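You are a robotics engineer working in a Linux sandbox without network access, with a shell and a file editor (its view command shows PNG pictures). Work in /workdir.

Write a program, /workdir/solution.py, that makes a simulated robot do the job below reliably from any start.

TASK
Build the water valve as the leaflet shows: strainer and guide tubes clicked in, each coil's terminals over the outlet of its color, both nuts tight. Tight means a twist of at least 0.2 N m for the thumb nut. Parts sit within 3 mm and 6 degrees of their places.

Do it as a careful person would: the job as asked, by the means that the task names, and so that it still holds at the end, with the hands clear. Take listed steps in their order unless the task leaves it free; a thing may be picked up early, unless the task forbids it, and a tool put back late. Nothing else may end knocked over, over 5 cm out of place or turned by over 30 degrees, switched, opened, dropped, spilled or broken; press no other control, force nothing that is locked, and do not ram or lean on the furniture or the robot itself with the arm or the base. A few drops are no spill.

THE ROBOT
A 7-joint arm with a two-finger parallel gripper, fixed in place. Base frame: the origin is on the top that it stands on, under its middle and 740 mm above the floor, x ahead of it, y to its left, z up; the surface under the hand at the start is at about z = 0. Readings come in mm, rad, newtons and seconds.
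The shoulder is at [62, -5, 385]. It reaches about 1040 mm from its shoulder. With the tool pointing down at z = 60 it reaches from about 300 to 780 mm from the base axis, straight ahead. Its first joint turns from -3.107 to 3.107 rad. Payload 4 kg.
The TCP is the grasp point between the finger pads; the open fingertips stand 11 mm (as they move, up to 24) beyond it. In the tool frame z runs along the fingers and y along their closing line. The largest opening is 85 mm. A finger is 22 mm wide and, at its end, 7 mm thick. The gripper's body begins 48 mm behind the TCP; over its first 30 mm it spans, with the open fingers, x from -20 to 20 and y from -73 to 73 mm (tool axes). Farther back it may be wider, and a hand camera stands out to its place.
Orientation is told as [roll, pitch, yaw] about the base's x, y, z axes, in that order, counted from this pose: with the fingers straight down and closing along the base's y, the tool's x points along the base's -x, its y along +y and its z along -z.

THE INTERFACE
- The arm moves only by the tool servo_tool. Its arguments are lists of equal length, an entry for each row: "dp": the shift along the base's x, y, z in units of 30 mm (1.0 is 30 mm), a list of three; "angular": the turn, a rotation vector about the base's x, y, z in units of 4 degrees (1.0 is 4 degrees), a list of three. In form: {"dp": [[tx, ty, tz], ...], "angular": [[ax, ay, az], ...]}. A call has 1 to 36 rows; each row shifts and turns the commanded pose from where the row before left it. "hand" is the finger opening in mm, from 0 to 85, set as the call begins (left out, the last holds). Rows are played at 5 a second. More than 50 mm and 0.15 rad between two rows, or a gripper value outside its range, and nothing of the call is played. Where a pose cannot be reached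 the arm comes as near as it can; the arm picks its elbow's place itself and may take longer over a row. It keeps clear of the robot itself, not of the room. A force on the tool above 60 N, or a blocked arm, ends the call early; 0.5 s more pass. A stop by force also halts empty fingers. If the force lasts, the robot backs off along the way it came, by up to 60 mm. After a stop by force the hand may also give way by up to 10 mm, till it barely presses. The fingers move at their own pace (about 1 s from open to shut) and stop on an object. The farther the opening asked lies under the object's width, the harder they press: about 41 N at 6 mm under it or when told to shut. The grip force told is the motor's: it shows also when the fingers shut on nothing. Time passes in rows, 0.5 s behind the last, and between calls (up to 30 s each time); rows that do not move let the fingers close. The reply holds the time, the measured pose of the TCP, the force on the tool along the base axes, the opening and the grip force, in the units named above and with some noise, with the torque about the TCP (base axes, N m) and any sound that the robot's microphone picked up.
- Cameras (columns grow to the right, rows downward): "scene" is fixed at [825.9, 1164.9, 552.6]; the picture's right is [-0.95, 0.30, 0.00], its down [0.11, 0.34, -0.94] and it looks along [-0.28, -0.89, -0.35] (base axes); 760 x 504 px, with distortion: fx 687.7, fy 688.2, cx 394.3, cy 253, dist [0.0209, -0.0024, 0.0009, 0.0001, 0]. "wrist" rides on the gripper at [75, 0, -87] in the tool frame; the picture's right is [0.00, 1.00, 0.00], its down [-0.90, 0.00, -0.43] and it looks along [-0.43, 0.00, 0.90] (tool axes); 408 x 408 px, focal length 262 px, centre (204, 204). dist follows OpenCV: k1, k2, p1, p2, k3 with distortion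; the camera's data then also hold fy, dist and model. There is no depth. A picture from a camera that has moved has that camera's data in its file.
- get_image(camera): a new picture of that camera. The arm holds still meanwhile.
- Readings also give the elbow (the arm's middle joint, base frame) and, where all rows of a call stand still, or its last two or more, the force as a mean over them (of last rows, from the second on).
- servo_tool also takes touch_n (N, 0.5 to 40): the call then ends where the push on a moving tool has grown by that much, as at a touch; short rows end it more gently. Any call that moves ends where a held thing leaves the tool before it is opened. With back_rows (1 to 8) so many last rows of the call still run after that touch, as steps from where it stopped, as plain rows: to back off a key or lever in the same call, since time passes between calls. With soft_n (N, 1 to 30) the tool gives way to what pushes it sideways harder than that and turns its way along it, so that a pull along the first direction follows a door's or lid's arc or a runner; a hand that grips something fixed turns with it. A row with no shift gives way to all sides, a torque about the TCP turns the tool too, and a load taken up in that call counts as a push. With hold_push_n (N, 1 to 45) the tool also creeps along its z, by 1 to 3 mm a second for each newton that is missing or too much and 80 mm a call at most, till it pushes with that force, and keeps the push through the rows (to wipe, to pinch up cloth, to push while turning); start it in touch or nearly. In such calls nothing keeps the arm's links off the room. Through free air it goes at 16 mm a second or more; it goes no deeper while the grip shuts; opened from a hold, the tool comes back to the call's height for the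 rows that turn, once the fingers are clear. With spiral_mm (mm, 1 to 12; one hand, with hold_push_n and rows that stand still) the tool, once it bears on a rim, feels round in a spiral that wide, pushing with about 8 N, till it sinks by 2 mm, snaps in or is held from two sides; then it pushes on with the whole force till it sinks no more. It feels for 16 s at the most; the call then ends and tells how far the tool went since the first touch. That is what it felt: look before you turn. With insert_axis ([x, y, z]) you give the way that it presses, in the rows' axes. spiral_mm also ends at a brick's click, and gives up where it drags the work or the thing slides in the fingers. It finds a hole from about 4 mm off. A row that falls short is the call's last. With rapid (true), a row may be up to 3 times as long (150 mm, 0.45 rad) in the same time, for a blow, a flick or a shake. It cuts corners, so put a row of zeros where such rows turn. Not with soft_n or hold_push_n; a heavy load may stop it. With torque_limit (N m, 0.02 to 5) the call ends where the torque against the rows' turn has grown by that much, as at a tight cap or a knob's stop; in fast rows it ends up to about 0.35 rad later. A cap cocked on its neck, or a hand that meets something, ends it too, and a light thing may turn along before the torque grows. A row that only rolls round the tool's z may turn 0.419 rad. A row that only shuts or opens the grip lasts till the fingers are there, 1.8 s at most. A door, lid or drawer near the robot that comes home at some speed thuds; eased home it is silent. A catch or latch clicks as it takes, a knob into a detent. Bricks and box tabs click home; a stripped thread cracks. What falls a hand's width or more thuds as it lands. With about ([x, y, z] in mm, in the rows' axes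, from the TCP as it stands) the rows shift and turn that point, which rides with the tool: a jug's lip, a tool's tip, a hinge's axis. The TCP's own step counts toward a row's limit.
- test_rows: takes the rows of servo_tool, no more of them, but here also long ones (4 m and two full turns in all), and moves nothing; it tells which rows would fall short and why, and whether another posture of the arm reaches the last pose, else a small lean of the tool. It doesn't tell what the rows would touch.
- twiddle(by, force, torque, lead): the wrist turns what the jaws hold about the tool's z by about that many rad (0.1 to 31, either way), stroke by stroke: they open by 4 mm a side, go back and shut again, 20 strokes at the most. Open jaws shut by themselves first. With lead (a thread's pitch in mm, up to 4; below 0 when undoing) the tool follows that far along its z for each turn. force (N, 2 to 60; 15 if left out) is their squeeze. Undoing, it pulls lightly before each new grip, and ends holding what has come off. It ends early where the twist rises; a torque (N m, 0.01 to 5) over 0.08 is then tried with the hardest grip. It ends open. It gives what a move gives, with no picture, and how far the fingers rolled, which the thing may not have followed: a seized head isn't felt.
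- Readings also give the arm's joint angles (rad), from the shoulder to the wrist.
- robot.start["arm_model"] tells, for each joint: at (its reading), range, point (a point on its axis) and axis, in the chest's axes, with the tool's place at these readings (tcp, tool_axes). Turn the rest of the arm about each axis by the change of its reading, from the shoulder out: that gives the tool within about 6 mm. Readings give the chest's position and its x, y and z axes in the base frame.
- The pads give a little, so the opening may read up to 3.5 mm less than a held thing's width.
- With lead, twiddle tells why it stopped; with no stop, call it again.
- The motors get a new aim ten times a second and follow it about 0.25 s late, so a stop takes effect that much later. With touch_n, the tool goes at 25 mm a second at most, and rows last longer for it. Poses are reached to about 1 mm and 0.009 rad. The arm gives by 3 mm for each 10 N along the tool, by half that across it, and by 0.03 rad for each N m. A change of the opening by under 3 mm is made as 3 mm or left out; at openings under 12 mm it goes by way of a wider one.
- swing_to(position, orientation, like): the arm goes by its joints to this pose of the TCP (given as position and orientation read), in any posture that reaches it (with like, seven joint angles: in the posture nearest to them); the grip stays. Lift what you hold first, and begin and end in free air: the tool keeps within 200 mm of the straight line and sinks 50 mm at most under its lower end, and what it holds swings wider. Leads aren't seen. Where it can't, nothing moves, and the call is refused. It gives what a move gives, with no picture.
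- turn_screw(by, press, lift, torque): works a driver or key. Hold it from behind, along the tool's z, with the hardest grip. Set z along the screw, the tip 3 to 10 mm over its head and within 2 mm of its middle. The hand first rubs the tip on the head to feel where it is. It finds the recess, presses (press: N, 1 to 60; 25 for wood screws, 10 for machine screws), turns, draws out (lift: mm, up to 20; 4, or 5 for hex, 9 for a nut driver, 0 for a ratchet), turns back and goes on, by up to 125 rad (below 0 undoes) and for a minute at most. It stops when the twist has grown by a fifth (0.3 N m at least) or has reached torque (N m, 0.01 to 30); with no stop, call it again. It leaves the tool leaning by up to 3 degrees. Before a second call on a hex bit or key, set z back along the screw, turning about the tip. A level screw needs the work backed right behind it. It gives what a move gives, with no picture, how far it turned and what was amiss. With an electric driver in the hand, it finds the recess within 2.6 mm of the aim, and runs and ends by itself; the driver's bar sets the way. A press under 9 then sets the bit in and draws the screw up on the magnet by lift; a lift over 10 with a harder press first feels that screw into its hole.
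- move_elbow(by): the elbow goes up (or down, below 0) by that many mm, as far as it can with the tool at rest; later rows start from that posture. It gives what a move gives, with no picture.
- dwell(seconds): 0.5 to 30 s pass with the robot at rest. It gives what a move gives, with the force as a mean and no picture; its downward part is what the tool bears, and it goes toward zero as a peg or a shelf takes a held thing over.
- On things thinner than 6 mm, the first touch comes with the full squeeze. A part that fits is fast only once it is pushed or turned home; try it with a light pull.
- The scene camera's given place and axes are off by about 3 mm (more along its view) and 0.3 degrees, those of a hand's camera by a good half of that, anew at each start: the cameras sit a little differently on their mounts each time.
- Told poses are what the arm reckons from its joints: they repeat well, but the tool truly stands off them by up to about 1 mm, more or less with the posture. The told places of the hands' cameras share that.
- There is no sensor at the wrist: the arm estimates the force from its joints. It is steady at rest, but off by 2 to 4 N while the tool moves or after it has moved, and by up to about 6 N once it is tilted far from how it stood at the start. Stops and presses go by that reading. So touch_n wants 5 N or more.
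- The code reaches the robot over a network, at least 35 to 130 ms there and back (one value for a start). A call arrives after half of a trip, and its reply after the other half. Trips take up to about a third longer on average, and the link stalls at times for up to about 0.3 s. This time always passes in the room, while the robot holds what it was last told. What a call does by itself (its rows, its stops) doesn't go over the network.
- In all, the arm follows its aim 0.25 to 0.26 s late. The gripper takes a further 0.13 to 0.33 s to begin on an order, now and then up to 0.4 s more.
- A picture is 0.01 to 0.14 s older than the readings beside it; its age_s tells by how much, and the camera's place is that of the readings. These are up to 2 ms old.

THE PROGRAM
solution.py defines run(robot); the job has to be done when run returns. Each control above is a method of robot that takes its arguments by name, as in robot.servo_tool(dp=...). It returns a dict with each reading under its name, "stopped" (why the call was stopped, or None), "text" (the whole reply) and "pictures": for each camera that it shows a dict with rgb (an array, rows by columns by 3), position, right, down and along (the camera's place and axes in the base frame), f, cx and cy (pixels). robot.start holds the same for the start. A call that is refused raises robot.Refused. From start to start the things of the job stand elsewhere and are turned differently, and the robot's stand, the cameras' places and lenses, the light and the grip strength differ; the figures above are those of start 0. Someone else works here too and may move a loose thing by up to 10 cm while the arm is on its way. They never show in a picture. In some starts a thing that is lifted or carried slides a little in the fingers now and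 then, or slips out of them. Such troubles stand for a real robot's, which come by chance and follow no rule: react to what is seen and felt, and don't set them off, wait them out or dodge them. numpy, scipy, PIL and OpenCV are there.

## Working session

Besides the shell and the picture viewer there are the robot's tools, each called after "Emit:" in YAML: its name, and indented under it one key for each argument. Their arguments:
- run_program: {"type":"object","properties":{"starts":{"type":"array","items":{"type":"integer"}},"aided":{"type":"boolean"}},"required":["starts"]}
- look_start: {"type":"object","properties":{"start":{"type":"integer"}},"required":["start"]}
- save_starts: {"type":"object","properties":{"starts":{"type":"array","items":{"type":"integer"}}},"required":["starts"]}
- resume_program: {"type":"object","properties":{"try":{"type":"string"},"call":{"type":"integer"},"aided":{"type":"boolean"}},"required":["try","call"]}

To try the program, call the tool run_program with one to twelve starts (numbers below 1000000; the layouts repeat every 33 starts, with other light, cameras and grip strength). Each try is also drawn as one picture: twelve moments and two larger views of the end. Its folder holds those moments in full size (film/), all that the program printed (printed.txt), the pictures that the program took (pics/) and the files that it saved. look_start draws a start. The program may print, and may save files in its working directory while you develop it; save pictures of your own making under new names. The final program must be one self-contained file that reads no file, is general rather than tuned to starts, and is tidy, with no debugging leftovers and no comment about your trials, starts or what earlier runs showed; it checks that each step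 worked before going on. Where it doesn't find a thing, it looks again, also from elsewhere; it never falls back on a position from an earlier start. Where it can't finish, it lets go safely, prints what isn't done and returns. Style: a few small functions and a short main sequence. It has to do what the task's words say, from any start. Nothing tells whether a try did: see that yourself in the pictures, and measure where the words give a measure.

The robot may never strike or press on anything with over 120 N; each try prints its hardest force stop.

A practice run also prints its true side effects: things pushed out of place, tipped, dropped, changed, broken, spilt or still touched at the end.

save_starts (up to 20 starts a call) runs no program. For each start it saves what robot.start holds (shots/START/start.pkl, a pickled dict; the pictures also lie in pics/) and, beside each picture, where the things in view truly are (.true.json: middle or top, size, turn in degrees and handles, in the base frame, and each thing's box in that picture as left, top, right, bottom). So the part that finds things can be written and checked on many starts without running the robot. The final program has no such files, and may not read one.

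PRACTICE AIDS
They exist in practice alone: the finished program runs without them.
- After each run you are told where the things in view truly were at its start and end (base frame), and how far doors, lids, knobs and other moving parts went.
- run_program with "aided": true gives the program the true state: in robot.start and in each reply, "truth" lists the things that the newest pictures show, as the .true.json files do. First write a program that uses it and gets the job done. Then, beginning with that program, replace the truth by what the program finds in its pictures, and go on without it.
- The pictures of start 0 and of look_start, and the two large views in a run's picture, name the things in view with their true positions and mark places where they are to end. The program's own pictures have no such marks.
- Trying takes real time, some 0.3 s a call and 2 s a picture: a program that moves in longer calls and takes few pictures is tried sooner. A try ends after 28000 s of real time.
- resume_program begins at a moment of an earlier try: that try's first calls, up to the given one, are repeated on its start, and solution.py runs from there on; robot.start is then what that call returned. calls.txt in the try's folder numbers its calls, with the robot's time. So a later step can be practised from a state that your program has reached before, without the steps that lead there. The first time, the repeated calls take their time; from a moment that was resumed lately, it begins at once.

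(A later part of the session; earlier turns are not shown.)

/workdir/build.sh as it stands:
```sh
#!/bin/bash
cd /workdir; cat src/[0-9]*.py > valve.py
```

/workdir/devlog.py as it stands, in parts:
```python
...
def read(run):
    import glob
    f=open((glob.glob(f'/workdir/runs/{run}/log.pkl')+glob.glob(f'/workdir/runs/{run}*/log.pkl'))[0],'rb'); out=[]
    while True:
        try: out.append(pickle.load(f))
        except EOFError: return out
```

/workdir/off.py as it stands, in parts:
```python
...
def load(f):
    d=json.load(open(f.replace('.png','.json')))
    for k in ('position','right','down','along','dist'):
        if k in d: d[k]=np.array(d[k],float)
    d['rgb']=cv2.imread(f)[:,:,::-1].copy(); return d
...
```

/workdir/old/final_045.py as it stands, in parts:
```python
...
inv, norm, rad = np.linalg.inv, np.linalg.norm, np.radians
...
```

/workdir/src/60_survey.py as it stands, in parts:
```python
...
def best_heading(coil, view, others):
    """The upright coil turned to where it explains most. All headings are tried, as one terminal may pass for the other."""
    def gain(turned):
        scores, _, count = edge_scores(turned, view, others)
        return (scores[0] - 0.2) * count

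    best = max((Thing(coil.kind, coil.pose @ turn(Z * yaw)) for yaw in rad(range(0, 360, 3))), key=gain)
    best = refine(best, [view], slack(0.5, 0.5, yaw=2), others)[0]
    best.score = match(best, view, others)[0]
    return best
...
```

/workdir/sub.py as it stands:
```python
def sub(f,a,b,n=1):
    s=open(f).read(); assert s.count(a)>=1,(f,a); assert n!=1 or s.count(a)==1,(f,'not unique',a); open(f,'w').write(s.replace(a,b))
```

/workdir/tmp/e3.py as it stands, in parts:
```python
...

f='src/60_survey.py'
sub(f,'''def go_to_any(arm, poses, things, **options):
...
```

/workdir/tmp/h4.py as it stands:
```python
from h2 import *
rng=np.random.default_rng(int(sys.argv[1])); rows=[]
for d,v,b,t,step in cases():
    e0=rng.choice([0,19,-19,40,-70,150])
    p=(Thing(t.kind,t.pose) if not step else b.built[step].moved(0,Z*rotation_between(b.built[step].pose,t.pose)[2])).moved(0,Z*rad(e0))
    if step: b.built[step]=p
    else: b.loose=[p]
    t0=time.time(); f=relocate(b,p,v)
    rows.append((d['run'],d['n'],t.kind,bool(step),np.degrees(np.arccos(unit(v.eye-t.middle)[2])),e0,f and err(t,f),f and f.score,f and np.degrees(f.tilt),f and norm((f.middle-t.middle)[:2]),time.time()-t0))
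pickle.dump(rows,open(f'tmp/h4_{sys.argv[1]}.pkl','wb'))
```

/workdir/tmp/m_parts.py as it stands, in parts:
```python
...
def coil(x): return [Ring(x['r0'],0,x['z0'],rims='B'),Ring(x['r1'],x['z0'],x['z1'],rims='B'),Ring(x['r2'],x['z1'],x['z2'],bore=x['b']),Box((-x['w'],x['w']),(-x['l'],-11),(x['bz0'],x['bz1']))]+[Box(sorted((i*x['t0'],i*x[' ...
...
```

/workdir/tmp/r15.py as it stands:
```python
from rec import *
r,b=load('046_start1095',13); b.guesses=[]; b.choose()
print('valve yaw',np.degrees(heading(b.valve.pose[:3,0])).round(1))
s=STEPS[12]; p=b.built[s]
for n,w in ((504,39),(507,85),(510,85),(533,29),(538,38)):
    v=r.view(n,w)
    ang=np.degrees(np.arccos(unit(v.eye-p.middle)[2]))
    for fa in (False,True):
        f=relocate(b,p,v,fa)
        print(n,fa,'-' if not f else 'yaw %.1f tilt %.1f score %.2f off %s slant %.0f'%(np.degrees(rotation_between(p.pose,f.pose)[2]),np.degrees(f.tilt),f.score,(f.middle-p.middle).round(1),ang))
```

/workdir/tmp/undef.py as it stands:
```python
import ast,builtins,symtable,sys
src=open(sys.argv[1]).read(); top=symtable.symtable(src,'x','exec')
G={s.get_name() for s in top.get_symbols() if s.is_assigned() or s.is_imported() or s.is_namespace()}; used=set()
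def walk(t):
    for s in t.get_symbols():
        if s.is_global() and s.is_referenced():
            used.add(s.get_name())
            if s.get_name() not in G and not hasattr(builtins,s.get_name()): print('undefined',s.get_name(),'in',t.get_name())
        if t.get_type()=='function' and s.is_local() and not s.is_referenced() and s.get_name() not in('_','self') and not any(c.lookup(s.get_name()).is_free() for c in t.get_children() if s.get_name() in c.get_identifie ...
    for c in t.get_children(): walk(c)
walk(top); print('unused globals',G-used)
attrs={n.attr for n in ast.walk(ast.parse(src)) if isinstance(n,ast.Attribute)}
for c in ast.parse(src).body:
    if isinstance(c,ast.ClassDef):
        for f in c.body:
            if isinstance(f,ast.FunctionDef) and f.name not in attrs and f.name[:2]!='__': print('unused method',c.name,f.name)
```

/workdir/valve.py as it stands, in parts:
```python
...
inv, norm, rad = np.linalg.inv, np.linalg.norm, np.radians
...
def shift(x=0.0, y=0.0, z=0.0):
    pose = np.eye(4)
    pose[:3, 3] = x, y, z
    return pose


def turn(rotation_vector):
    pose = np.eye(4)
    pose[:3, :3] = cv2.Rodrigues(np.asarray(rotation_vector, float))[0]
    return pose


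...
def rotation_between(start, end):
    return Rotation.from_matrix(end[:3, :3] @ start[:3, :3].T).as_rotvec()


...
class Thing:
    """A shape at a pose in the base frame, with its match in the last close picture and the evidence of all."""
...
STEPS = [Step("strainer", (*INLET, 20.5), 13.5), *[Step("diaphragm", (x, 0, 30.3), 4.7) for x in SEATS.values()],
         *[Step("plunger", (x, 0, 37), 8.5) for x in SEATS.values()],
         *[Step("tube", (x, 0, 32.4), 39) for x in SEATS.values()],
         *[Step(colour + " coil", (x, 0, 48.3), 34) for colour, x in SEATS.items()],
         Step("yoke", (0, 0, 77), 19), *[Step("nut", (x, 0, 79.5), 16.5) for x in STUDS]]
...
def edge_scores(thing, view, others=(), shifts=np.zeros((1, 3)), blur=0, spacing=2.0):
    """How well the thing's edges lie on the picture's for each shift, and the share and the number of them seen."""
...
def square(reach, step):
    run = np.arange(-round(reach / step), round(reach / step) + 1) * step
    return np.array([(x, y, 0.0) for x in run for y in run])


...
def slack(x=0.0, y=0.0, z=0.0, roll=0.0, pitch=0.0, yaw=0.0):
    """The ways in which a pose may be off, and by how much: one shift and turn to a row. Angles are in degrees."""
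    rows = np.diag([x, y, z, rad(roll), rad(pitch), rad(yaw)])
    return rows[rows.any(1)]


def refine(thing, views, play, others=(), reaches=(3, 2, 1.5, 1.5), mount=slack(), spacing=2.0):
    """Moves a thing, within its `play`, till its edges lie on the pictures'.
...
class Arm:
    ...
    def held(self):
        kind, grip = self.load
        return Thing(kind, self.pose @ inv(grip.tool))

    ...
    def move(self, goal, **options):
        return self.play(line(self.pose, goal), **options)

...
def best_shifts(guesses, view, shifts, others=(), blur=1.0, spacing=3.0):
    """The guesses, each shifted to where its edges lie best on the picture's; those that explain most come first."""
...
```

View /workdir/tmp/a.png

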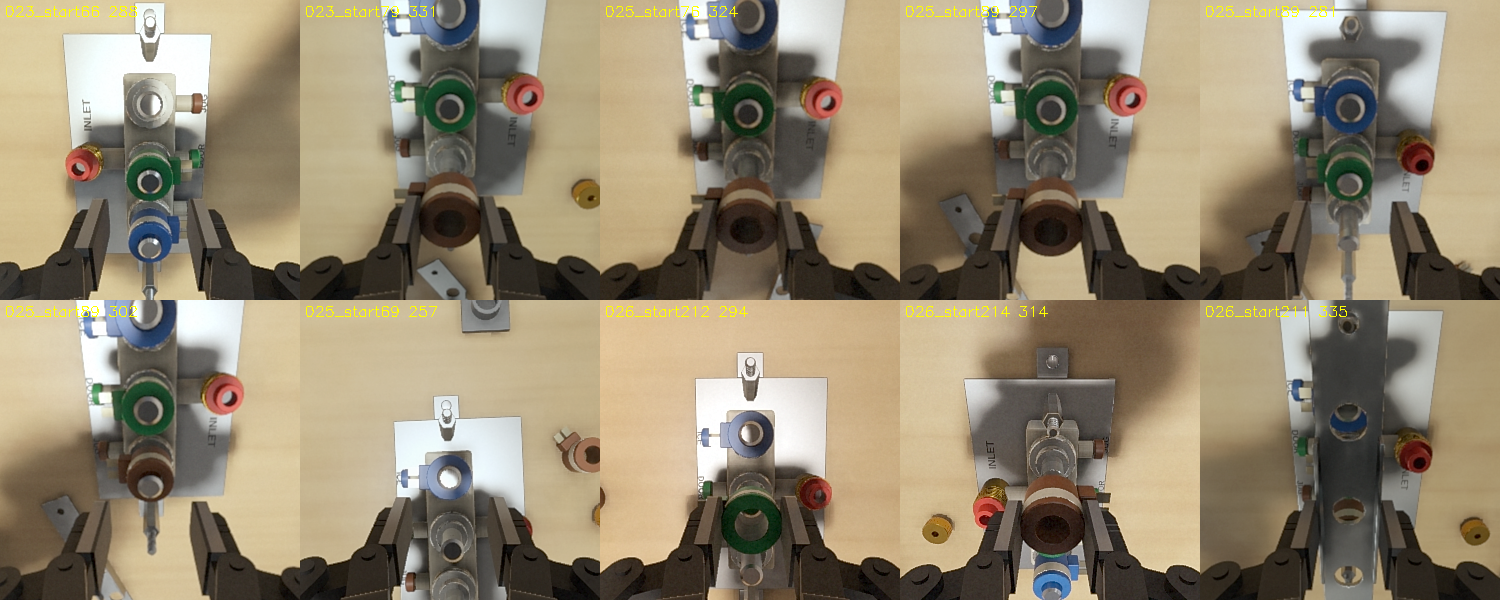

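```bash
cd /workdir && export PYTHONPATH=$PYTHONPATH:tmp && cp src/60_survey.py tmp/60_a.py && python - <<'E'
from sub import sub
f='src/60_survey.py'
sub(f,'''    def gain(turned):
        scores, _, count = edge_scores(turned, view, others)
        return (scores[0] - 0.2) * count

    best = max((Thing(coil.kind, coil.pose @ turn(Z * yaw)) for yaw in rad(range(0, 360, 3))), key=gain)
    best = refine(best, [view], slack(0.5, 0.5, yaw=2), others)[0]
''','''    turned = [Thing(coil.kind, coil.pose @ turn(Z * yaw)) for yaw in rad(range(0, 360, 3))]
    best = (best_shifts(turned, view, square(2, 0.5), others, blur=0, spacing=2) or [coil])[0]
    best = refine(best, [view], slack(0.5, 0.5, yaw=2), others)[0]
''')
E
./build.sh; cat > tmp/h6.py <<'E'
import pickle,numpy as np
R=sum((pickle.load(open(f'tmp/h4_{i}.pkl','rb')) for i in (0,1)),[])
print(len(R),'time',np.mean([r[-1] for r in R]),'none',sum(r[6] is None for r in R))
for built in (0,1):
    e=np.abs([r[6] for r in R if r[3]==built and r[6] is not None]); print(built,len(e),np.median(e),np.percentile(e,90),e.max())
for r in R:
    if r[6] is not None and abs(r[6])>2.5: print([round(float(x),2) if isinstance(x,(float,np.floating,np.integer)) else x for x in r])
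E
export OMP_NUM_THREADS=1 OPENBLAS_NUM_THREADS=1; time (timeout 560 python tmp/h4.py 0 & timeout 560 python tmp/h4.py 1; wait); python tmp/h6.py; python tmp/r15.py
```

```text
250 time 0.9493801288604736 none 37
0 114 0.36795333588226775 0.9522415457289815 2.0483457395099243
1 99 0.45887738690401003 1.6375163582865944 71.6187676048322
['023_start66', 288, 'blue coil', True, 28.24, 40.0, 19.7, 0.56, 0.0, 1.18, 1.47]
['023_start86', 316, 'blue coil', True, 11.19, 0.0, -3.03, 0.36, 3.15, 0.83, 1.35]
['025_start76', 324, 'green coil', True, 10.17, 19.0, 71.62, 0.35, 0.0, 0.8, 1.3]
['025_start89', 297, 'green coil', True, 10.5, 40.0, 58.11, 0.33, 0.0, 1.61, 1.82]
['025_start89', 302, 'green coil', True, 10.6, -19.0, 56.01, 0.36, 0.0, 1.67, 1.33]
['025_start89', 302, 'brown coil', True, 24.78, 40.0, -13.84, 0.39, 0.0, 0.69, 1.33]
valve yaw -179.9
504 False yaw -18.4 tilt 0.0 score 0.49 off [-0.1 -0.3 -0.1] slant 25
504 True yaw -18.4 tilt 0.0 score 0.49 off [-0.2 -0.3 -0.2] slant 25
507 False yaw -18.2 tilt 0.0 score 0.52 off [ 0.2 -0.6 -0.2] slant 25
507 True yaw -17.8 tilt 0.0 score 0.51 off [ 0.3 -0.6 -0.2] slant 25
510 False yaw -17.7 tilt 0.0 score 0.54 off [-0.1 -0.2 -0.1] slant 25
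510 True yaw -17.8 tilt 0.0 score 0.54 off [-0.1 -0.2 -0.1] slant 25
533 False -
533 True -
538 False -
538 True -
real	2m3.341s
user	3m59.379s
sys	0m0.459s
```

```bash
cd /workdir && export PYTHONPATH=$PYTHONPATH:tmp && export OMP_NUM_THREADS=1 OPENBLAS_NUM_THREADS=1; sed -i 's/e0=rng.choice(\[0,19,-19,40,-70,150\])/e0=0/' tmp/h4.py; (python tmp/h4.py 0 & python tmp/h4.py 1; wait); echo shifts; python tmp/h6.py; cp src/60_survey.py tmp/60_b.py; cp tmp/60_a.py src/60_survey.py; ./build.sh; (python tmp/h4.py 0 & python tmp/h4.py 1; wait); echo plain; python tmp/h6.py
```

```text
shifts
250 time 1.1207499446868896 none 37
0 114 0.34386129844075575 0.8090712973270852 1.863749502077744
1 99 0.49064814756988095 2.05045769378478 73.58578689404375
['023_start66', 288, 'blue coil', True, 28.24, 0, 18.65, 0.57, 0.0, 1.17, 1.84]
['023_start86', 316, 'blue coil', True, 11.19, 0, -3.03, 0.36, 3.15, 0.83, 2.08]
['023_start88', 337, 'green coil', True, 10.15, 0, -2.55, 0.6, 2.46, 0.69, 1.95]
['025_start76', 305, 'blue coil', True, 10.61, 0, -3.19, 0.56, 4.8, 1.99, 2.02]
['025_start76', 324, 'green coil', True, 10.17, 0, 73.4, 0.35, 0.0, 0.78, 1.58]
['023_start88', 342, 'green coil', True, 10.16, 0, -2.76, 0.57, 4.17, 0.68, 2.0]
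['026_start212', 318, 'green coil', True, 19.32, 0, 73.59, 0.48, 0.0, 0.66, 1.46]
plain
250 time 0.8908600454330444 none 37
0 114 0.34091654076299516 0.8090712973270852 1.915829673282725
1 99 0.4814566711240761 1.8050729601019337 57.981238459386816
['023_start86', 316, 'blue coil', True, 11.19, 0, -2.92, 0.39, 3.15, 0.7, 1.2]
['023_start88', 337, 'green coil', True, 10.15, 0, -2.55, 0.6, 2.46, 0.69, 1.24]
['025_start76', 305, 'blue coil', True, 10.61, 0, -3.19, 0.56, 4.8, 1.99, 1.57]
['025_start89', 297, 'green coil', True, 10.5, 0, 57.98, 0.34, 0.0, 1.62, 1.31]
['023_start88', 342, 'green coil', True, 10.16, 0, -2.76, 0.57, 4.17, 0.68, 1.2]
['025_start89', 302, 'green coil', True, 10.6, 0, 56.16, 0.36, 0.0, 1.65, 1.32]
```

```bash
cd /workdir && cmp src/60_survey.py tmp/60_a.py && cmp solution.py old/final_045.py && echo "solution.py is still final_045" && diff -r src old/src_045; cat build.sh final.sh; df -h /workdir | tail -1
```

```text
solution.py is still final_045
diff -r src/60_survey.py old/src_045/60_survey.py
110,121d109
< def best_heading(coil, view, others):
<     """The upright coil turned to where it explains most. All headings are tried, as one terminal may pass for the other."""
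<     def gain(turned):
<         scores, _, count = edge_scores(turned, view, others)
<         return (scores[0] - 0.2) * count
< 
<     best = max((Thing(coil.kind, coil.pose @ turn(Z * yaw)) for yaw in rad(range(0, 360, 3))), key=gain)
<     best = refine(best, [view], slack(0.5, 0.5, yaw=2), others)[0]
<     best.score = match(best, view, others)[0]
<     return best
< 
< 
149,150d136
<     if found and "coil" in part.kind and found.tilt < 0.1 and unit(view.eye - found.middle)[2] > 0.8:
<         found = best_heading(found, view, others)
#!/bin/bash
cd /workdir; cat src/[0-9]*.py > valve.py
#!/bin/bash
cd /workdir; ./build.sh; grep -v '^ *DEV(' valve.py > solution.py; python -c "import ast;ast.parse(open('solution.py').read())"; python tmp/undef.py solution.py | grep -v "unused local"; grep -n "DEV\|open(\|import " solution.py; wc solution.py; awk 'length>130' solution.py | wc -l
/dev/vda        252G  4.2G   77G   6% /
```

```bash
cd /workdir && ./build.sh && cat > solution.py <<'E'
"""EXPERIMENT: each coil is put on askew once; the nuts are left out."""
import valve as M
from valve import shift, turn, Z, rad, np
M.DEV = lambda *a: None
del M.STEPS[14:]
askew, seat0, sits0 = {"blue coil": 18, "green coil": -19, "brown coil": 8}, M.seat, M.sits

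def seat(arm, kind, goal):
    if kind in askew:
        angle, c = askew.pop(kind), arm.held.middle
        print("askew", kind, angle, "t", round(arm.reading["time"]))
        R = shift(*c) @ turn(Z * rad(angle)) @ shift(*-c)
        arm.move(R @ arm.pose)
        goal = R @ goal
    return seat0(arm, kind, goal)

def sits(part, found):
    if "coil" in part.kind:
        print("  %s %.1f s%.2f" % (part.kind[:2], np.degrees(M.rotation_between(part.pose, found.pose)[2]), found.score), end="")
    return sits0(part, found)

M.seat, M.sits, run = seat, sits, M.run
E
```

```text
(no output)
```

Emit:
run_program:
  starts: [1095,1085,1082,1113]

```text
start 1095: the program crashed; ended at 0 s after 0 calls; force stops 0; side effects: none; picture: runs/048_start1095/film.png
truly, at the start (base frame, mm): diaphragm middle [621.0, -446.0, 8.0], turned -85.0 degrees; valve plunger middle [347.0, -339.0, 20.0], turned 22.0 degrees; blue coil middle [-61.0, -256.0, 14.0], turned -57.0 degrees; diaphragm middle [498.0, -160.0, 8.0], turned -81.0 degrees; valve plunger middle [320.0, -350.0, 20.0], turned 104.0 degrees; green coil middle [240.0, -179.0, 14.0], turned -58.0 degrees; diaphragm middle [732.0, -358.0, 8.0], turned 80.0 degrees; valve plunger middle [769.0, -270.0, 17.0], turned -130.0 degrees; brown coil middle [-116.0, -457.0, 14.0], turned -42.0 degrees; coil yoke middle [83.0, -250.0, 7.0], turned -178.0 degrees; guide tube middle [303.0, -113.0, 12.0], turned -51.0 degrees; guide tube middle [476.0, -260.0, 12.0], turned 59.0 degrees; guide tube middle [477.0, -399.0, 12.0], turned 102.0 degrees; thumb nut middle [-75.0, -371.0, 9.0], turned -137.0 degrees; thumb nut middle [369.0, -454.0, 9.0], turned 94.0 degrees; inlet strainer middle [718.0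, -219.0, 14.0], turned -179.0 degrees
truly, at the end (base frame, mm): diaphragm middle [621.0, -446.0, 8.0], turned -85.0 degrees; valve plunger middle [347.0, -339.0, 20.0], turned 22.0 degrees; blue coil middle [-61.0, -256.0, 14.0], turned -57.0 degrees; diaphragm middle [498.0, -160.0, 8.0], turned -81.0 degrees; valve plunger middle [320.0, -350.0, 20.0], turned 104.0 degrees; green coil middle [240.0, -179.0, 14.0], turned -58.0 degrees; diaphragm middle [732.0, -358.0, 8.0], turned 80.0 degrees; valve plunger middle [769.0, -270.0, 17.0], turned -130.0 degrees; brown coil middle [-116.0, -457.0, 14.0], turned -42.0 degrees; coil yoke middle [83.0, -250.0, 7.0], turned -178.0 degrees; guide tube middle [303.0, -113.0, 12.0], turned -51.0 degrees; guide tube middle [476.0, -260.0, 12.0], turned 59.0 degrees; guide tube middle [477.0, -399.0, 12.0], turned 102.0 degrees; thumb nut middle [-75.0, -371.0, 9.0], turned -137.0 degrees; thumb nut middle [369.0, -454.0, 9.0], turned 94.0 degrees; inlet strainer middle [718.0, -219.0, 14.0], turned -179.0 degrees
Traceback (most recent call last):
  File "solution.py", line 2, in <module>
    import valve as M
ModuleNotFoundError: No module named 'valve'

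start 1085: the program crashed; ended at 0 s after 0 calls; force stops 0; side effects: none; picture: runs/048_start1085/film.png
truly, at the start (base frame, mm): diaphragm middle [485.0, -117.0, 8.0], turned -160.0 degrees; valve plunger middle [512.0, 60.0, 20.0], turned -45.0 degrees; blue coil middle [403.0, -119.0, 14.0], turned -17.0 degrees; diaphragm middle [513.0, 235.0, 8.0], turned -2.0 degrees; valve plunger middle [782.0, 267.0, 17.0], turned -63.0 degrees; green coil middle [384.0, -285.0, 14.0], turned -30.0 degrees; diaphragm middle [775.0, 40.0, 8.0], turned -75.0 degrees; valve plunger middle [801.0, 306.0, 17.0], turned 77.0 degrees; brown coil middle [67.0, -189.0, 14.0], turned -155.0 degrees; coil yoke middle [300.0, -198.0, 7.0], turned 9.0 degrees; guide tube middle [380.0, 62.0, 12.0], turned -69.0 degrees; guide tube middle [568.0, -37.0, 12.0], turned 135.0 degrees; guide tube middle [404.0, 212.0, 12.0], turned -163.0 degrees; thumb nut middle [233.0, -337.0, 9.0], turned -124.0 degrees; thumb nut middle [347.0, -334.0, 9.0], turned -159.0 degrees; inlet strainer middle [571.0, 307.0, 14.0], turned 54.0 degrees
truly, at the end (base frame, mm): diaphragm middle [485.0, -117.0, 8.0], turned -160.0 degrees; valve plunger middle [512.0, 60.0, 20.0], turned -45.0 degrees; blue coil middle [403.0, -119.0, 14.0], turned -17.0 degrees; diaphragm middle [513.0, 235.0, 8.0], turned -2.0 degrees; valve plunger middle [782.0, 267.0, 17.0], turned -63.0 degrees; green coil middle [384.0, -285.0, 14.0], turned -30.0 degrees; diaphragm middle [775.0, 40.0, 8.0], turned -75.0 degrees; valve plunger middle [801.0, 306.0, 17.0], turned 77.0 degrees; brown coil middle [67.0, -189.0, 14.0], turned -155.0 degrees; coil yoke middle [300.0, -198.0, 7.0],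 turned 9.0 degrees; guide tube middle [380.0, 62.0, 12.0], turned -69.0 degrees; guide tube middle [568.0, -37.0, 12.0], turned 135.0 degrees; guide tube middle [404.0, 212.0, 12.0], turned -163.0 degrees; thumb nut middle [233.0, -337.0, 9.0], turned -124.0 degrees; thumb nut middle [347.0, -334.0, 9.0], turned -159.0 degrees; inlet strainer middle [571.0, 307.0, 14.0], turned 54.0 degrees
Traceback (most recent call last):
  File "solution.py", line 2, in <module>
    import valve as M
ModuleNotFoundError: No module named 'valve'

start 1082: the program crashed; ended at 0 s after 0 calls; force stops 0; side effects: none; picture: runs/048_start1082/film.png
truly, at the start (base frame, mm): diaphragm middle [482.0, 61.0, 8.0], turned 60.0 degrees; valve plunger middle [622.0, 114.0, 17.0], turned 106.0 degrees; blue coil middle [308.0, 247.0, 14.0], turned -35.0 degrees; diaphragm middle [289.0, 351.0, 8.0], turned 44.0 degrees; valve plunger middle [413.0, 67.0, 20.0], turned 128.0 degrees; green coil middle [257.0, -253.0, 14.0], turned -139.0 degrees; diaphragm middle [680.0, 179.0, 8.0], turned -169.0 degrees; valve plunger middle [479.0, 310.0, 17.0], turned -148.0 degrees; brown coil middle [222.0, -41.0, 14.0], turned 124.0 degrees; coil yoke middle [114.0, -267.0, 7.0], turned -59.0 degrees; guide tube middle [684.0, 375.0, 12.0], turned 79.0 degrees; guide tube middle [757.0, 40.0, 12.0], turned 92.0 degrees; guide tube middle [376.0, 215.0, 12.0], turned 67.0 degrees; thumb nut middle [310.0, -153.0, 9.0], turned -59.0 degrees; thumb nut middle [211.0, 79.0, 9.0], turned -166.0 degrees; inlet strainer middle [452.0, 172.0, 14.0], turned -13.0 degrees
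truly, at the end (base frame, mm): diaphragm middle [482.0, 61.0, 8.0], turned 60.0 degrees; valve plunger middle [622.0, 114.0, 17.0], turned 106.0 degrees; blue coil middle [308.0, 247.0, 14.0], turned -35.0 degrees; diaphragm middle [289.0, 351.0, 8.0], turned 44.0 degrees; valve plunger middle [413.0, 67.0, 20.0], turned 128.0 degrees; green coil middle [257.0, -253.0, 14.0], turned -139.0 degrees; diaphragm middle [680.0, 179.0, 8.0], turned -169.0 degrees; valve plunger middle [479.0, 310.0, 17.0], turned -148.0 degrees; brown coil middle [222.0, -41.0, 14.0], turned 124.0 degrees; coil yoke middle [114.0, -267.0, 7.0], turned -59.0 degrees; guide tube middle [684.0, 375.0, 12.0], turned 79.0 degrees; guide tube middle [757.0, 40.0, 12.0], turned 92.0 degrees; guide tube middle [376.0, 215.0, 12.0], turned 67.0 degrees; thumb nut middle [310.0, -153.0, 9.0], turned -59.0 degrees; thumb nut middle [211.0, 79.0, 9.0], turned -166.0 degrees; inlet strainer middle [452.0, 172.0, 14.0], turned -13.0 degrees
Traceback (most recent call last):
  File "solution.py", line 2, in <module>
    import valve as M
ModuleNotFoundError: No module named 'valve'

start 1113: the program crashed; ended at 0 s after 0 calls; force stops 0; side effects: none; picture: runs/048_start1113/film.png
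truly, at the start (base frame, mm): diaphragm middle [347.0, -139.0, 8.0], turned 65.0 degrees; valve plunger middle [167.0, -65.0, 17.0], turned 83.0 degrees; blue coil middle [732.0, -142.0, 14.0], turned 2.0 degrees; diaphragm middle [296.0, 277.0, 8.0], turned 15.0 degrees; valve plunger middle [397.0, 199.0, 17.0], turned -86.0 degrees; green coil middle [622.0, -328.0, 14.0], turned 61.0 degrees; diaphragm middle [202.0, 287.0, 8.0], turned -148.0 degrees; valve plunger middle [364.0, -103.0, 17.0], turned 110.0 degrees; brown coil middle [644.0, -79.0, 14.0], turned -125.0 degrees; coil yoke middle [628.0, -203.0, 7.0], turned -38.0 degrees; guide tube middle [153.0, 249.0, 12.0], turned -108.0 degrees; guide tube middle [373.0, 271.0, 12.0], turned -19.0 degrees; guide tube middle [499.0, 79.0, 12.0], turned 162.0 degrees; thumb nut middle [729.0, -217.0, 9.0], turned 148.0 degrees; thumb nut middle [824.0, -161.0, 9.0], turned 60.0 degrees; inlet strainer middle [553.0, -6.0, 14.0], turned 7.0 degrees
truly, at the end (base frame, mm): diaphragm middle [347.0, -139.0, 8.0], turned 65.0 degrees; valve plunger middle [167.0, -65.0, 17.0], turned 83.0 degrees; blue coil middle [732.0, -142.0, 14.0], turned 2.0 degrees; diaphragm middle [296.0, 277.0, 8.0], turned 15.0 degrees; valve plunger middle [397.0, 199.0, 17.0], turned -86.0 degrees; green coil middle [622.0, -328.0, 14.0], turned 61.0 degrees; diaphragm middle [202.0, 287.0, 8.0], turned -148.0 degrees; valve plunger middle [364.0, -103.0, 17.0], turned 110.0 degrees; brown coil middle [644.0, -79.0, 14.0], turned -125.0 degrees; coil yoke middle [628.0, -203.0, 7.0], turned -38.0 degrees; guide tube middle [153.0, 249.0, 12.0], turned -108.0 degrees; guide tube middle [373.0, 271.0, 12.0], turned -19.0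 degrees; guide tube middle [499.0, 79.0, 12.0], turned 162.0 degrees; thumb nut middle [729.0, -217.0, 9.0], turned 148.0 degrees; thumb nut middle [824.0, -161.0, 9.0], turned 60.0 degrees; inlet strainer middle [553.0, -6.0, 14.0], turned 7.0 degrees
Traceback (most recent call last):
  File "solution.py", line 2, in <module>
    import valve as M
ModuleNotFoundError: No module named 'valve'
```

```bash
cd /workdir && grep -v '^ *DEV(' valve.py > solution.py && cat >> solution.py <<'E'


# EXPERIMENT: each coil is put on askew once; the nuts are left out.
del STEPS[14:]
askew, seat0, sits0 = {"blue coil": 18, "green coil": -19, "brown coil": 8}, seat, sits

def seat(arm, kind, goal):
    if kind in askew:
        angle, c = askew.pop(kind), arm.held.middle
        print("askew", kind, angle, "t", round(arm.reading["time"]))
        R = shift(*c) @ turn(Z * rad(angle)) @ shift(*-c)
        arm.move(R @ arm.pose)
        goal = R @ goal
    return seat0(arm, kind, goal)

def sits(part, found):
    if "coil" in part.kind:
        print("  %s %.1f s%.2f" % (part.kind[:2], np.degrees(rotation_between(part.pose, found.pose)[2]), found.score), end="")
    return sits0(part, found)
E
python -c "
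import runpy; g=runpy.run_path('solution.py'); print(len(g['STEPS']), g['run'])"
```

```text
14 <function run at 0x7fd23a176d40>
```

Emit:
run_program:
  starts: [1095,1085,1082,1113]

```text
start 1095: the program ran to its end; ended at 964 s after 437 calls; force stops 0; side effects: none; picture: runs/049_start1095/film.png
truly, at the start (base frame, mm): diaphragm middle [621.0, -446.0, 8.0], turned -85.0 degrees; valve plunger middle [347.0, -339.0, 20.0], turned 22.0 degrees; blue coil middle [-61.0, -256.0, 14.0], turned -57.0 degrees; diaphragm middle [498.0, -160.0, 8.0], turned -81.0 degrees; valve plunger middle [320.0, -350.0, 20.0], turned 104.0 degrees; green coil middle [240.0, -179.0, 14.0], turned -58.0 degrees; diaphragm middle [732.0, -358.0, 8.0], turned 80.0 degrees; valve plunger middle [769.0, -270.0, 17.0], turned -130.0 degrees; brown coil middle [-116.0, -457.0, 14.0], turned -42.0 degrees; coil yoke middle [83.0, -250.0, 7.0], turned -178.0 degrees; guide tube middle [303.0, -113.0, 12.0], turned -51.0 degrees; guide tube middle [476.0, -260.0, 12.0], turned 59.0 degrees; guide tube middle [477.0, -399.0, 12.0], turned 102.0 degrees; thumb nut middle [-75.0, -371.0, 9.0], turned -137.0 degrees; thumb nut middle [369.0, -454.0, 9.0], turned 94.0 degrees; inlet strainer middle [718.0, -219.0, 14.0], turned -179.0 degrees
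truly, at the end (base frame, mm): blue coil middle [346.0, -291.0, 62.0], turned -178.0 degrees; green coil middle [300.0, -291.0, 64.0], turned -178.0 degrees; brown coil middle [254.0, -292.0, 64.0], turned 179.0 degrees; coil yoke middle [300.0, -295.0, 84.0], turned 180.0 degrees; guide tube middle [346.0, -295.0, 58.0], turned -94.0 degrees; guide tube middle [300.0, -295.0, 60.0], turned 92.0 degrees; guide tube middle [254.0, -295.0, 60.0], turned 48.0 degrees; thumb nut middle [-75.0, -371.0, 9.0], turned -137.0 degrees; thumb nut middle [369.0, -454.0, 9.0], turned 94.0 degrees; inlet strainer middle [300.0, -347.0, 37.0], turned 135.0 degrees; leaflet middle [267.0, -586.0, 133.0], turned 179.0 degrees; plunger holder middle [570.0, -335.0, 8.0], turned 180.0 degrees
the plunger is not where it was seen
the tube is not where it was seen
askew blue coil 18 t 648
  bl 20.0 s0.55  bl 19.7 s0.56  bl 19.4 s0.50  bl 19.9 s0.67  bl 19.2 s0.56  bl 19.9 s0.67the blue coil does not sit right
  bl 2.5 s0.52askew green coil -19 t 742
  gr -17.7 s0.49  gr -17.6 s0.49  gr -18.2 s0.59  gr -17.8 s0.47  gr -18.0 s0.44  gr -18.2 s0.59the green coil does not sit right
  gr 1.5 s0.53askew brown coil 8 t 846
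  br 8.3 s0.53  br 5.5 s0.48  br 7.7 s0.61  br 7.5 s0.51  br 7.9 s0.53  br 7.7 s0.61the brown coil does not sit right
  br -0.1 s0.49the yoke slipped out of the fingers
the valve is built

start 1085: the program ran to its end; ended at 832 s after 406 calls; force stops 0; side effects: none; picture: runs/049_start1085/film.png
truly, at the start (base frame, mm): diaphragm middle [485.0, -117.0, 8.0], turned -160.0 degrees; valve plunger middle [512.0, 60.0, 20.0], turned -45.0 degrees; blue coil middle [403.0, -119.0, 14.0], turned -17.0 degrees; diaphragm middle [513.0, 235.0, 8.0], turned -2.0 degrees; valve plunger middle [782.0, 267.0, 17.0], turned -63.0 degrees; green coil middle [384.0, -285.0, 14.0], turned -30.0 degrees; diaphragm middle [775.0, 40.0, 8.0], turned -75.0 degrees; valve plunger middle [801.0, 306.0, 17.0], turned 77.0 degrees; brown coil middle [67.0, -189.0, 14.0], turned -155.0 degrees; coil yoke middle [300.0, -198.0, 7.0], turned 9.0 degrees; guide tube middle [380.0, 62.0, 12.0], turned -69.0 degrees; guide tube middle [568.0, -37.0, 12.0], turned 135.0 degrees; guide tube middle [404.0, 212.0, 12.0], turned -163.0 degrees; thumb nut middle [233.0, -337.0, 9.0], turned -124.0 degrees; thumb nut middle [347.0, -334.0, 9.0], turned -159.0 degrees; inlet strainer middle [571.0, 307.0, 14.0], turned 54.0 degrees
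truly, at the end (base frame, mm): blue coil middle [486.0, 74.0, 64.0], turned -136.0 degrees; green coil middle [454.0, 42.0, 62.0], turned -135.0 degrees; brown coil middle [421.0, 9.0, 62.0], turned -135.0 degrees; coil yoke middle [456.0, 39.0, 84.0], turned 45.0 degrees; guide tube middle [489.0, 71.0, 60.0], turned 74.0 degrees; guide tube middle [424.0, 6.0, 58.0], turned 105.0 degrees; guide tube middle [456.0, 39.0, 58.0], turned 137.0 degrees; thumb nut middle [233.0, -337.0, 9.0], turned -124.0 degrees; thumb nut middle [347.0, -334.0, 9.0], turned -159.0 degrees; inlet strainer middle [493.0, 2.0, 37.0], turned -5.0 degrees; leaflet middle [635.0, -183.0, 133.0], turned -133.0 degrees; plunger holder middle [675.0, 202.0, 8.0], turned -135.0 degrees
askew blue coil 18 t 546
  bl 17.2 s0.63  bl 17.4 s0.59  bl 17.6 s0.63  bl 17.8 s0.58  bl 17.0 s0.58  bl 17.6 s0.63the blue coil does not sit right
  bl -0.3 s0.52askew green coil -19 t 641
  gr -18.8 s0.53  gr -18.2 s0.54  gr -18.1 s0.66  gr -17.4 s0.57  gr -18.2 s0.53  gr -18.1 s0.66the green coil does not sit right
  gr -0.2 s0.50askew brown coil 8 t 743
  br 12.2 s0.58  br 11.8 s0.51  br 11.9 s0.63  br 11.9 s0.52  br 11.9 s0.63the brown coil does not sit right
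  br -0.4 s0.52the valve is built

start 1082: the program ran to its end; ended at 1026 s after 504 calls; force stops 0; side effects: none; picture: runs/049_start1082/film.png
truly, at the start (base frame, mm): diaphragm middle [482.0, 61.0, 8.0], turned 60.0 degrees; valve plunger middle [622.0, 114.0, 17.0], turned 106.0 degrees; blue coil middle [308.0, 247.0, 14.0], turned -35.0 degrees; diaphragm middle [289.0, 351.0, 8.0], turned 44.0 degrees; valve plunger middle [413.0, 67.0, 20.0], turned 128.0 degrees; green coil middle [257.0, -253.0, 14.0], turned -139.0 degrees; diaphragm middle [680.0, 179.0, 8.0], turned -169.0 degrees; valve plunger middle [479.0, 310.0, 17.0], turned -148.0 degrees; brown coil middle [222.0, -41.0, 14.0], turned 124.0 degrees; coil yoke middle [114.0, -267.0, 7.0], turned -59.0 degrees; guide tube middle [684.0, 375.0, 12.0], turned 79.0 degrees; guide tube middle [757.0, 40.0, 12.0], turned 92.0 degrees; guide tube middle [376.0, 215.0, 12.0], turned 67.0 degrees; thumb nut middle [310.0, -153.0, 9.0], turned -59.0 degrees; thumb nut middle [211.0, 79.0, 9.0], turned -166.0 degrees; inlet strainer middle [452.0, 172.0, 14.0], turned -13.0 degrees
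truly, at the end (base frame, mm): blue coil middle [380.0, 109.0, 64.0], turned -136.0 degrees; green coil middle [348.0, 77.0, 62.0], turned -136.0 degrees; brown coil middle [315.0, 44.0, 62.0], turned -135.0 degrees; coil yoke middle [350.0, 75.0, 84.0], turned 45.0 degrees; guide tube middle [317.0, 42.0, 58.0], turned 86.0 degrees; guide tube middle [350.0, 74.0, 58.0], turned 121.0 degrees; guide tube middle [383.0, 107.0, 60.0], turned -136.0 degrees; thumb nut middle [310.0, -153.0, 9.0], turned -59.0 degrees; thumb nut middle [211.0, 79.0, 9.0], turned -166.0 degrees; inlet strainer middle [387.0, 38.0, 37.0], turned -34.0 degrees; leaflet middle [512.0, -159.0, 133.0], turned -135.0 degrees; plunger holder middle [569.0, 237.0, 8.0], turned -135.0 degrees
the tube slipped out of the fingers
the tube slipped out of the fingers
askew blue coil 18 t 731
  bl 18.8 s0.55  bl 19.1 s0.57  bl 18.7 s0.55  bl 18.6 s0.59  bl 19.5 s0.56  bl 18.6 s0.59the blue coil does not sit right
  bl -0.7 s0.54askew green coil -19 t 819
  gr -63.1 s0.48  gr -20.5 s0.53  gr -20.1 s0.68  gr -20.2 s0.49  gr -19.6 s0.50  gr -20.1 s0.68the green coil does not sit right
  gr -0.7 s0.49askew brown coil 8 t 934
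  br 9.8 s0.48  br 7.9 s0.60  br 9.2 s0.56  br 9.3 s0.55  br 7.9 s0.60the brown coil does not sit right
  br -0.5 s0.48the valve is built

start 1113: the program ran to its end; ended at 1220 s after 593 calls; force stops 0; side effects: none; picture: runs/049_start1113/film.png
truly, at the start (base frame, mm): diaphragm middle [347.0, -139.0, 8.0], turned 65.0 degrees; valve plunger middle [167.0, -65.0, 17.0], turned 83.0 degrees; blue coil middle [732.0, -142.0, 14.0], turned 2.0 degrees; diaphragm middle [296.0, 277.0, 8.0], turned 15.0 degrees; valve plunger middle [397.0, 199.0, 17.0], turned -86.0 degrees; green coil middle [622.0, -328.0, 14.0], turned 61.0 degrees; diaphragm middle [202.0, 287.0, 8.0], turned -148.0 degrees; valve plunger middle [364.0, -103.0, 17.0], turned 110.0 degrees; brown coil middle [644.0, -79.0, 14.0], turned -125.0 degrees; coil yoke middle [628.0, -203.0, 7.0], turned -38.0 degrees; guide tube middle [153.0, 249.0, 12.0], turned -108.0 degrees; guide tube middle [373.0, 271.0, 12.0], turned -19.0 degrees; guide tube middle [499.0, 79.0, 12.0], turned 162.0 degrees; thumb nut middle [729.0, -217.0, 9.0], turned 148.0 degrees; thumb nut middle [824.0, -161.0, 9.0], turned 60.0 degrees; inlet strainer middle [553.0, -6.0, 14.0], turned 7.0 degrees
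truly, at the end (base frame, mm): blue coil middle [421.0, -9.0, 62.0], turned -46.0 degrees; green coil middle [454.0, -42.0, 64.0], turned -45.0 degrees; brown coil middle [487.0, -74.0, 62.0], turned -44.0 degrees; coil yoke middle [456.0, -39.0, 84.0], turned -45.0 degrees; guide tube middle [489.0, -72.0, 58.0], turned 89.0 degrees; guide tube middle [456.0, -39.0, 60.0], turned 3.0 degrees; guide tube middle [424.0, -6.0, 58.0], turned -151.0 degrees; thumb nut middle [729.0, -217.0, 9.0], turned 148.0 degrees; thumb nut middle [824.0, -161.0, 9.0], turned 60.0 degrees; inlet strainer middle [493.0, -2.0, 37.0], turned 9.0 degrees; leaflet middle [653.0, 166.0, 133.0], turned -43.0 degrees; plunger holder middle [293.0, 180.0, 8.0], turned -45.0 degrees
the plunger is not where it was seen
the fingers did not close on the plunger
the fingers did not close on the plunger
the plunger slipped out of the fingers
the plunger slipped out of the fingers
askew blue coil 18 t 917
  bl 19.9 s0.60  bl 18.4 s0.52  bl 18.5 s0.59  bl 18.2 s0.59  bl 19.6 s0.52  bl 19.9 s0.60the blue coil does not sit right
  bl -1.5 s0.45askew green coil -19 t 1012
  gr -89.0 s0.57  gr -20.1 s0.44  gr -90.2 s0.50  gr -18.0 s0.66  gr -18.9 s0.43  gr -18.0 s0.66the green coil does not sit right
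  gr 0.9 s0.53askew brown coil 8 t 1107
  br 8.6 s0.52  br 8.0 s0.53  br 7.7 s0.60  br -91.2 s0.48  br 7.8 s0.53  br 7.7 s0.60the brown coil does not sit right
  br -75.1 s0.49  br 0.8 s0.56the valve is built
```

```bash
cd /workdir && ./final.sh >/dev/null; export PYTHONPATH=$PYTHONPATH:tmp; cat > tmp/tz.py <<'E'
import devlog,glob,os,numpy as np
for f in sorted(glob.glob('runs/02[2356]_start*/log.pkl')):
    run=f.split('/')[1]; L=devlog.read(run); hist={}
    import pickle
    cks=sorted(glob.glob(f'runs/{run}/ck_*.pkl'))
    if not cks: continue
    V=pickle.load(open(cks[0],'rb'))['valve']; Vi=np.linalg.inv(V)
    snaps=[n for n,name,kw,r,t in L if 'snap' in str(r.get('text',''))]
    tw=[n for n,name,kw,r,t in L if name=='twiddle']
    for n,name,kw,r,t in L:
        if name!='get_image': continue
        for t in r.get('truth',[]):
            if t['name']=='guide tube':
                p=Vi@np.array([*t['centre'],1])
                if abs(p[1])<4 and abs(p[0])<50 and 50<p[2]<66:
                    h=hist.setdefault(int(round(p[0]/46)),[])
                    if not h or h[-1][1]!=round(t['centre'][2],1): h.append((n,round(t['centre'][2],1)))
    if hist: print(run,'snaps',snaps,'twiddle',tw[:1],[hist[k] for k in sorted(hist)])
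    del L
E
timeout 500 python tmp/tz.py
```

```text
022_start75 snaps [44, 166, 196, 228] twiddle [318] [[(175, 58.0)], [(205, 58.0)], [(236, 58.0)]]
022_start90 snaps [42, 172, 203, 248] twiddle [339] [[(183, 58.0)], [(213, 58.0)], [(258, 58.0)]]
023_start66 snaps [43, 166, 197, 243] twiddle [335] [[(177, 58.0)], [(207, 58.0)], [(253, 58.0)]]
023_start69 snaps [40, 175, 192, 219] twiddle [] [[(185, 58.0)], [(199, 58.0)], [(228, 58.0)]]
023_start77 snaps [43, 170, 200, 244] twiddle [344] [[(180, 58.0)], [(210, 58.0)], [(254, 58.0)]]
023_start79 snaps [59, 182, 226, 260] twiddle [363] [[(192, 58.0)], [(236, 58.0)], [(269, 58.0)]]
023_start86 snaps [43, 225, 242, 274] twiddle [365] [[(235, 58.0)], [(249, 58.0)], [(282, 58.0)]]
023_start88 snaps [43, 199, 234, 265] twiddle [369] [[(210, 58.0)], [(244, 58.0)], [(275, 58.0)]]
025_start69 snaps [48, 177, 207, 234] twiddle [332] [[(187, 58.0)], [(214, 58.0)], [(243, 58.0)]]
025_start72 snaps [61, 209, 227, 259] twiddle [355] [[(219, 58.0)], [(237, 58.0)], [(269, 58.0)]]
025_start76 snaps [43, 173, 209, 251] twiddle [360] [[(183, 58.0)], [(219, 58.0)], [(258, 58.0)]]
025_start89 snaps [41, 191, 209, 240] twiddle [329] [[(201, 58.0)], [(219, 58.0)], [(249, 58.0)]]
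026_start203 snaps [49, 193, 224, 270] twiddle [367] [[(203, 58.0)], [(234, 58.0)], [(280, 58.0)]]
026_start208 snaps [49, 181, 224, 254] twiddle [361] [[(191, 58.0)], [(234, 58.0)], [(263, 58.0)]]
026_start209 snaps [48, 184, 228, 258] twiddle [380] [[(194, 58.0)], [(238, 58.0)], [(268, 58.0)]]
026_start211 snaps [49, 182, 228, 262] twiddle [352] [[(192, 58.0)], [(238, 58.0)], [(272, 58.0)]]
026_start212 snaps [48, 196, 213, 253] twiddle [345] [[(206, 58.0)], [(220, 58.0)], [(262, 58.0)]]
026_start214 snaps [44, 206, 237, 255] twiddle [348] [[(217, 58.0)], [(247, 58.0)], [(264, 58.0)]]
```

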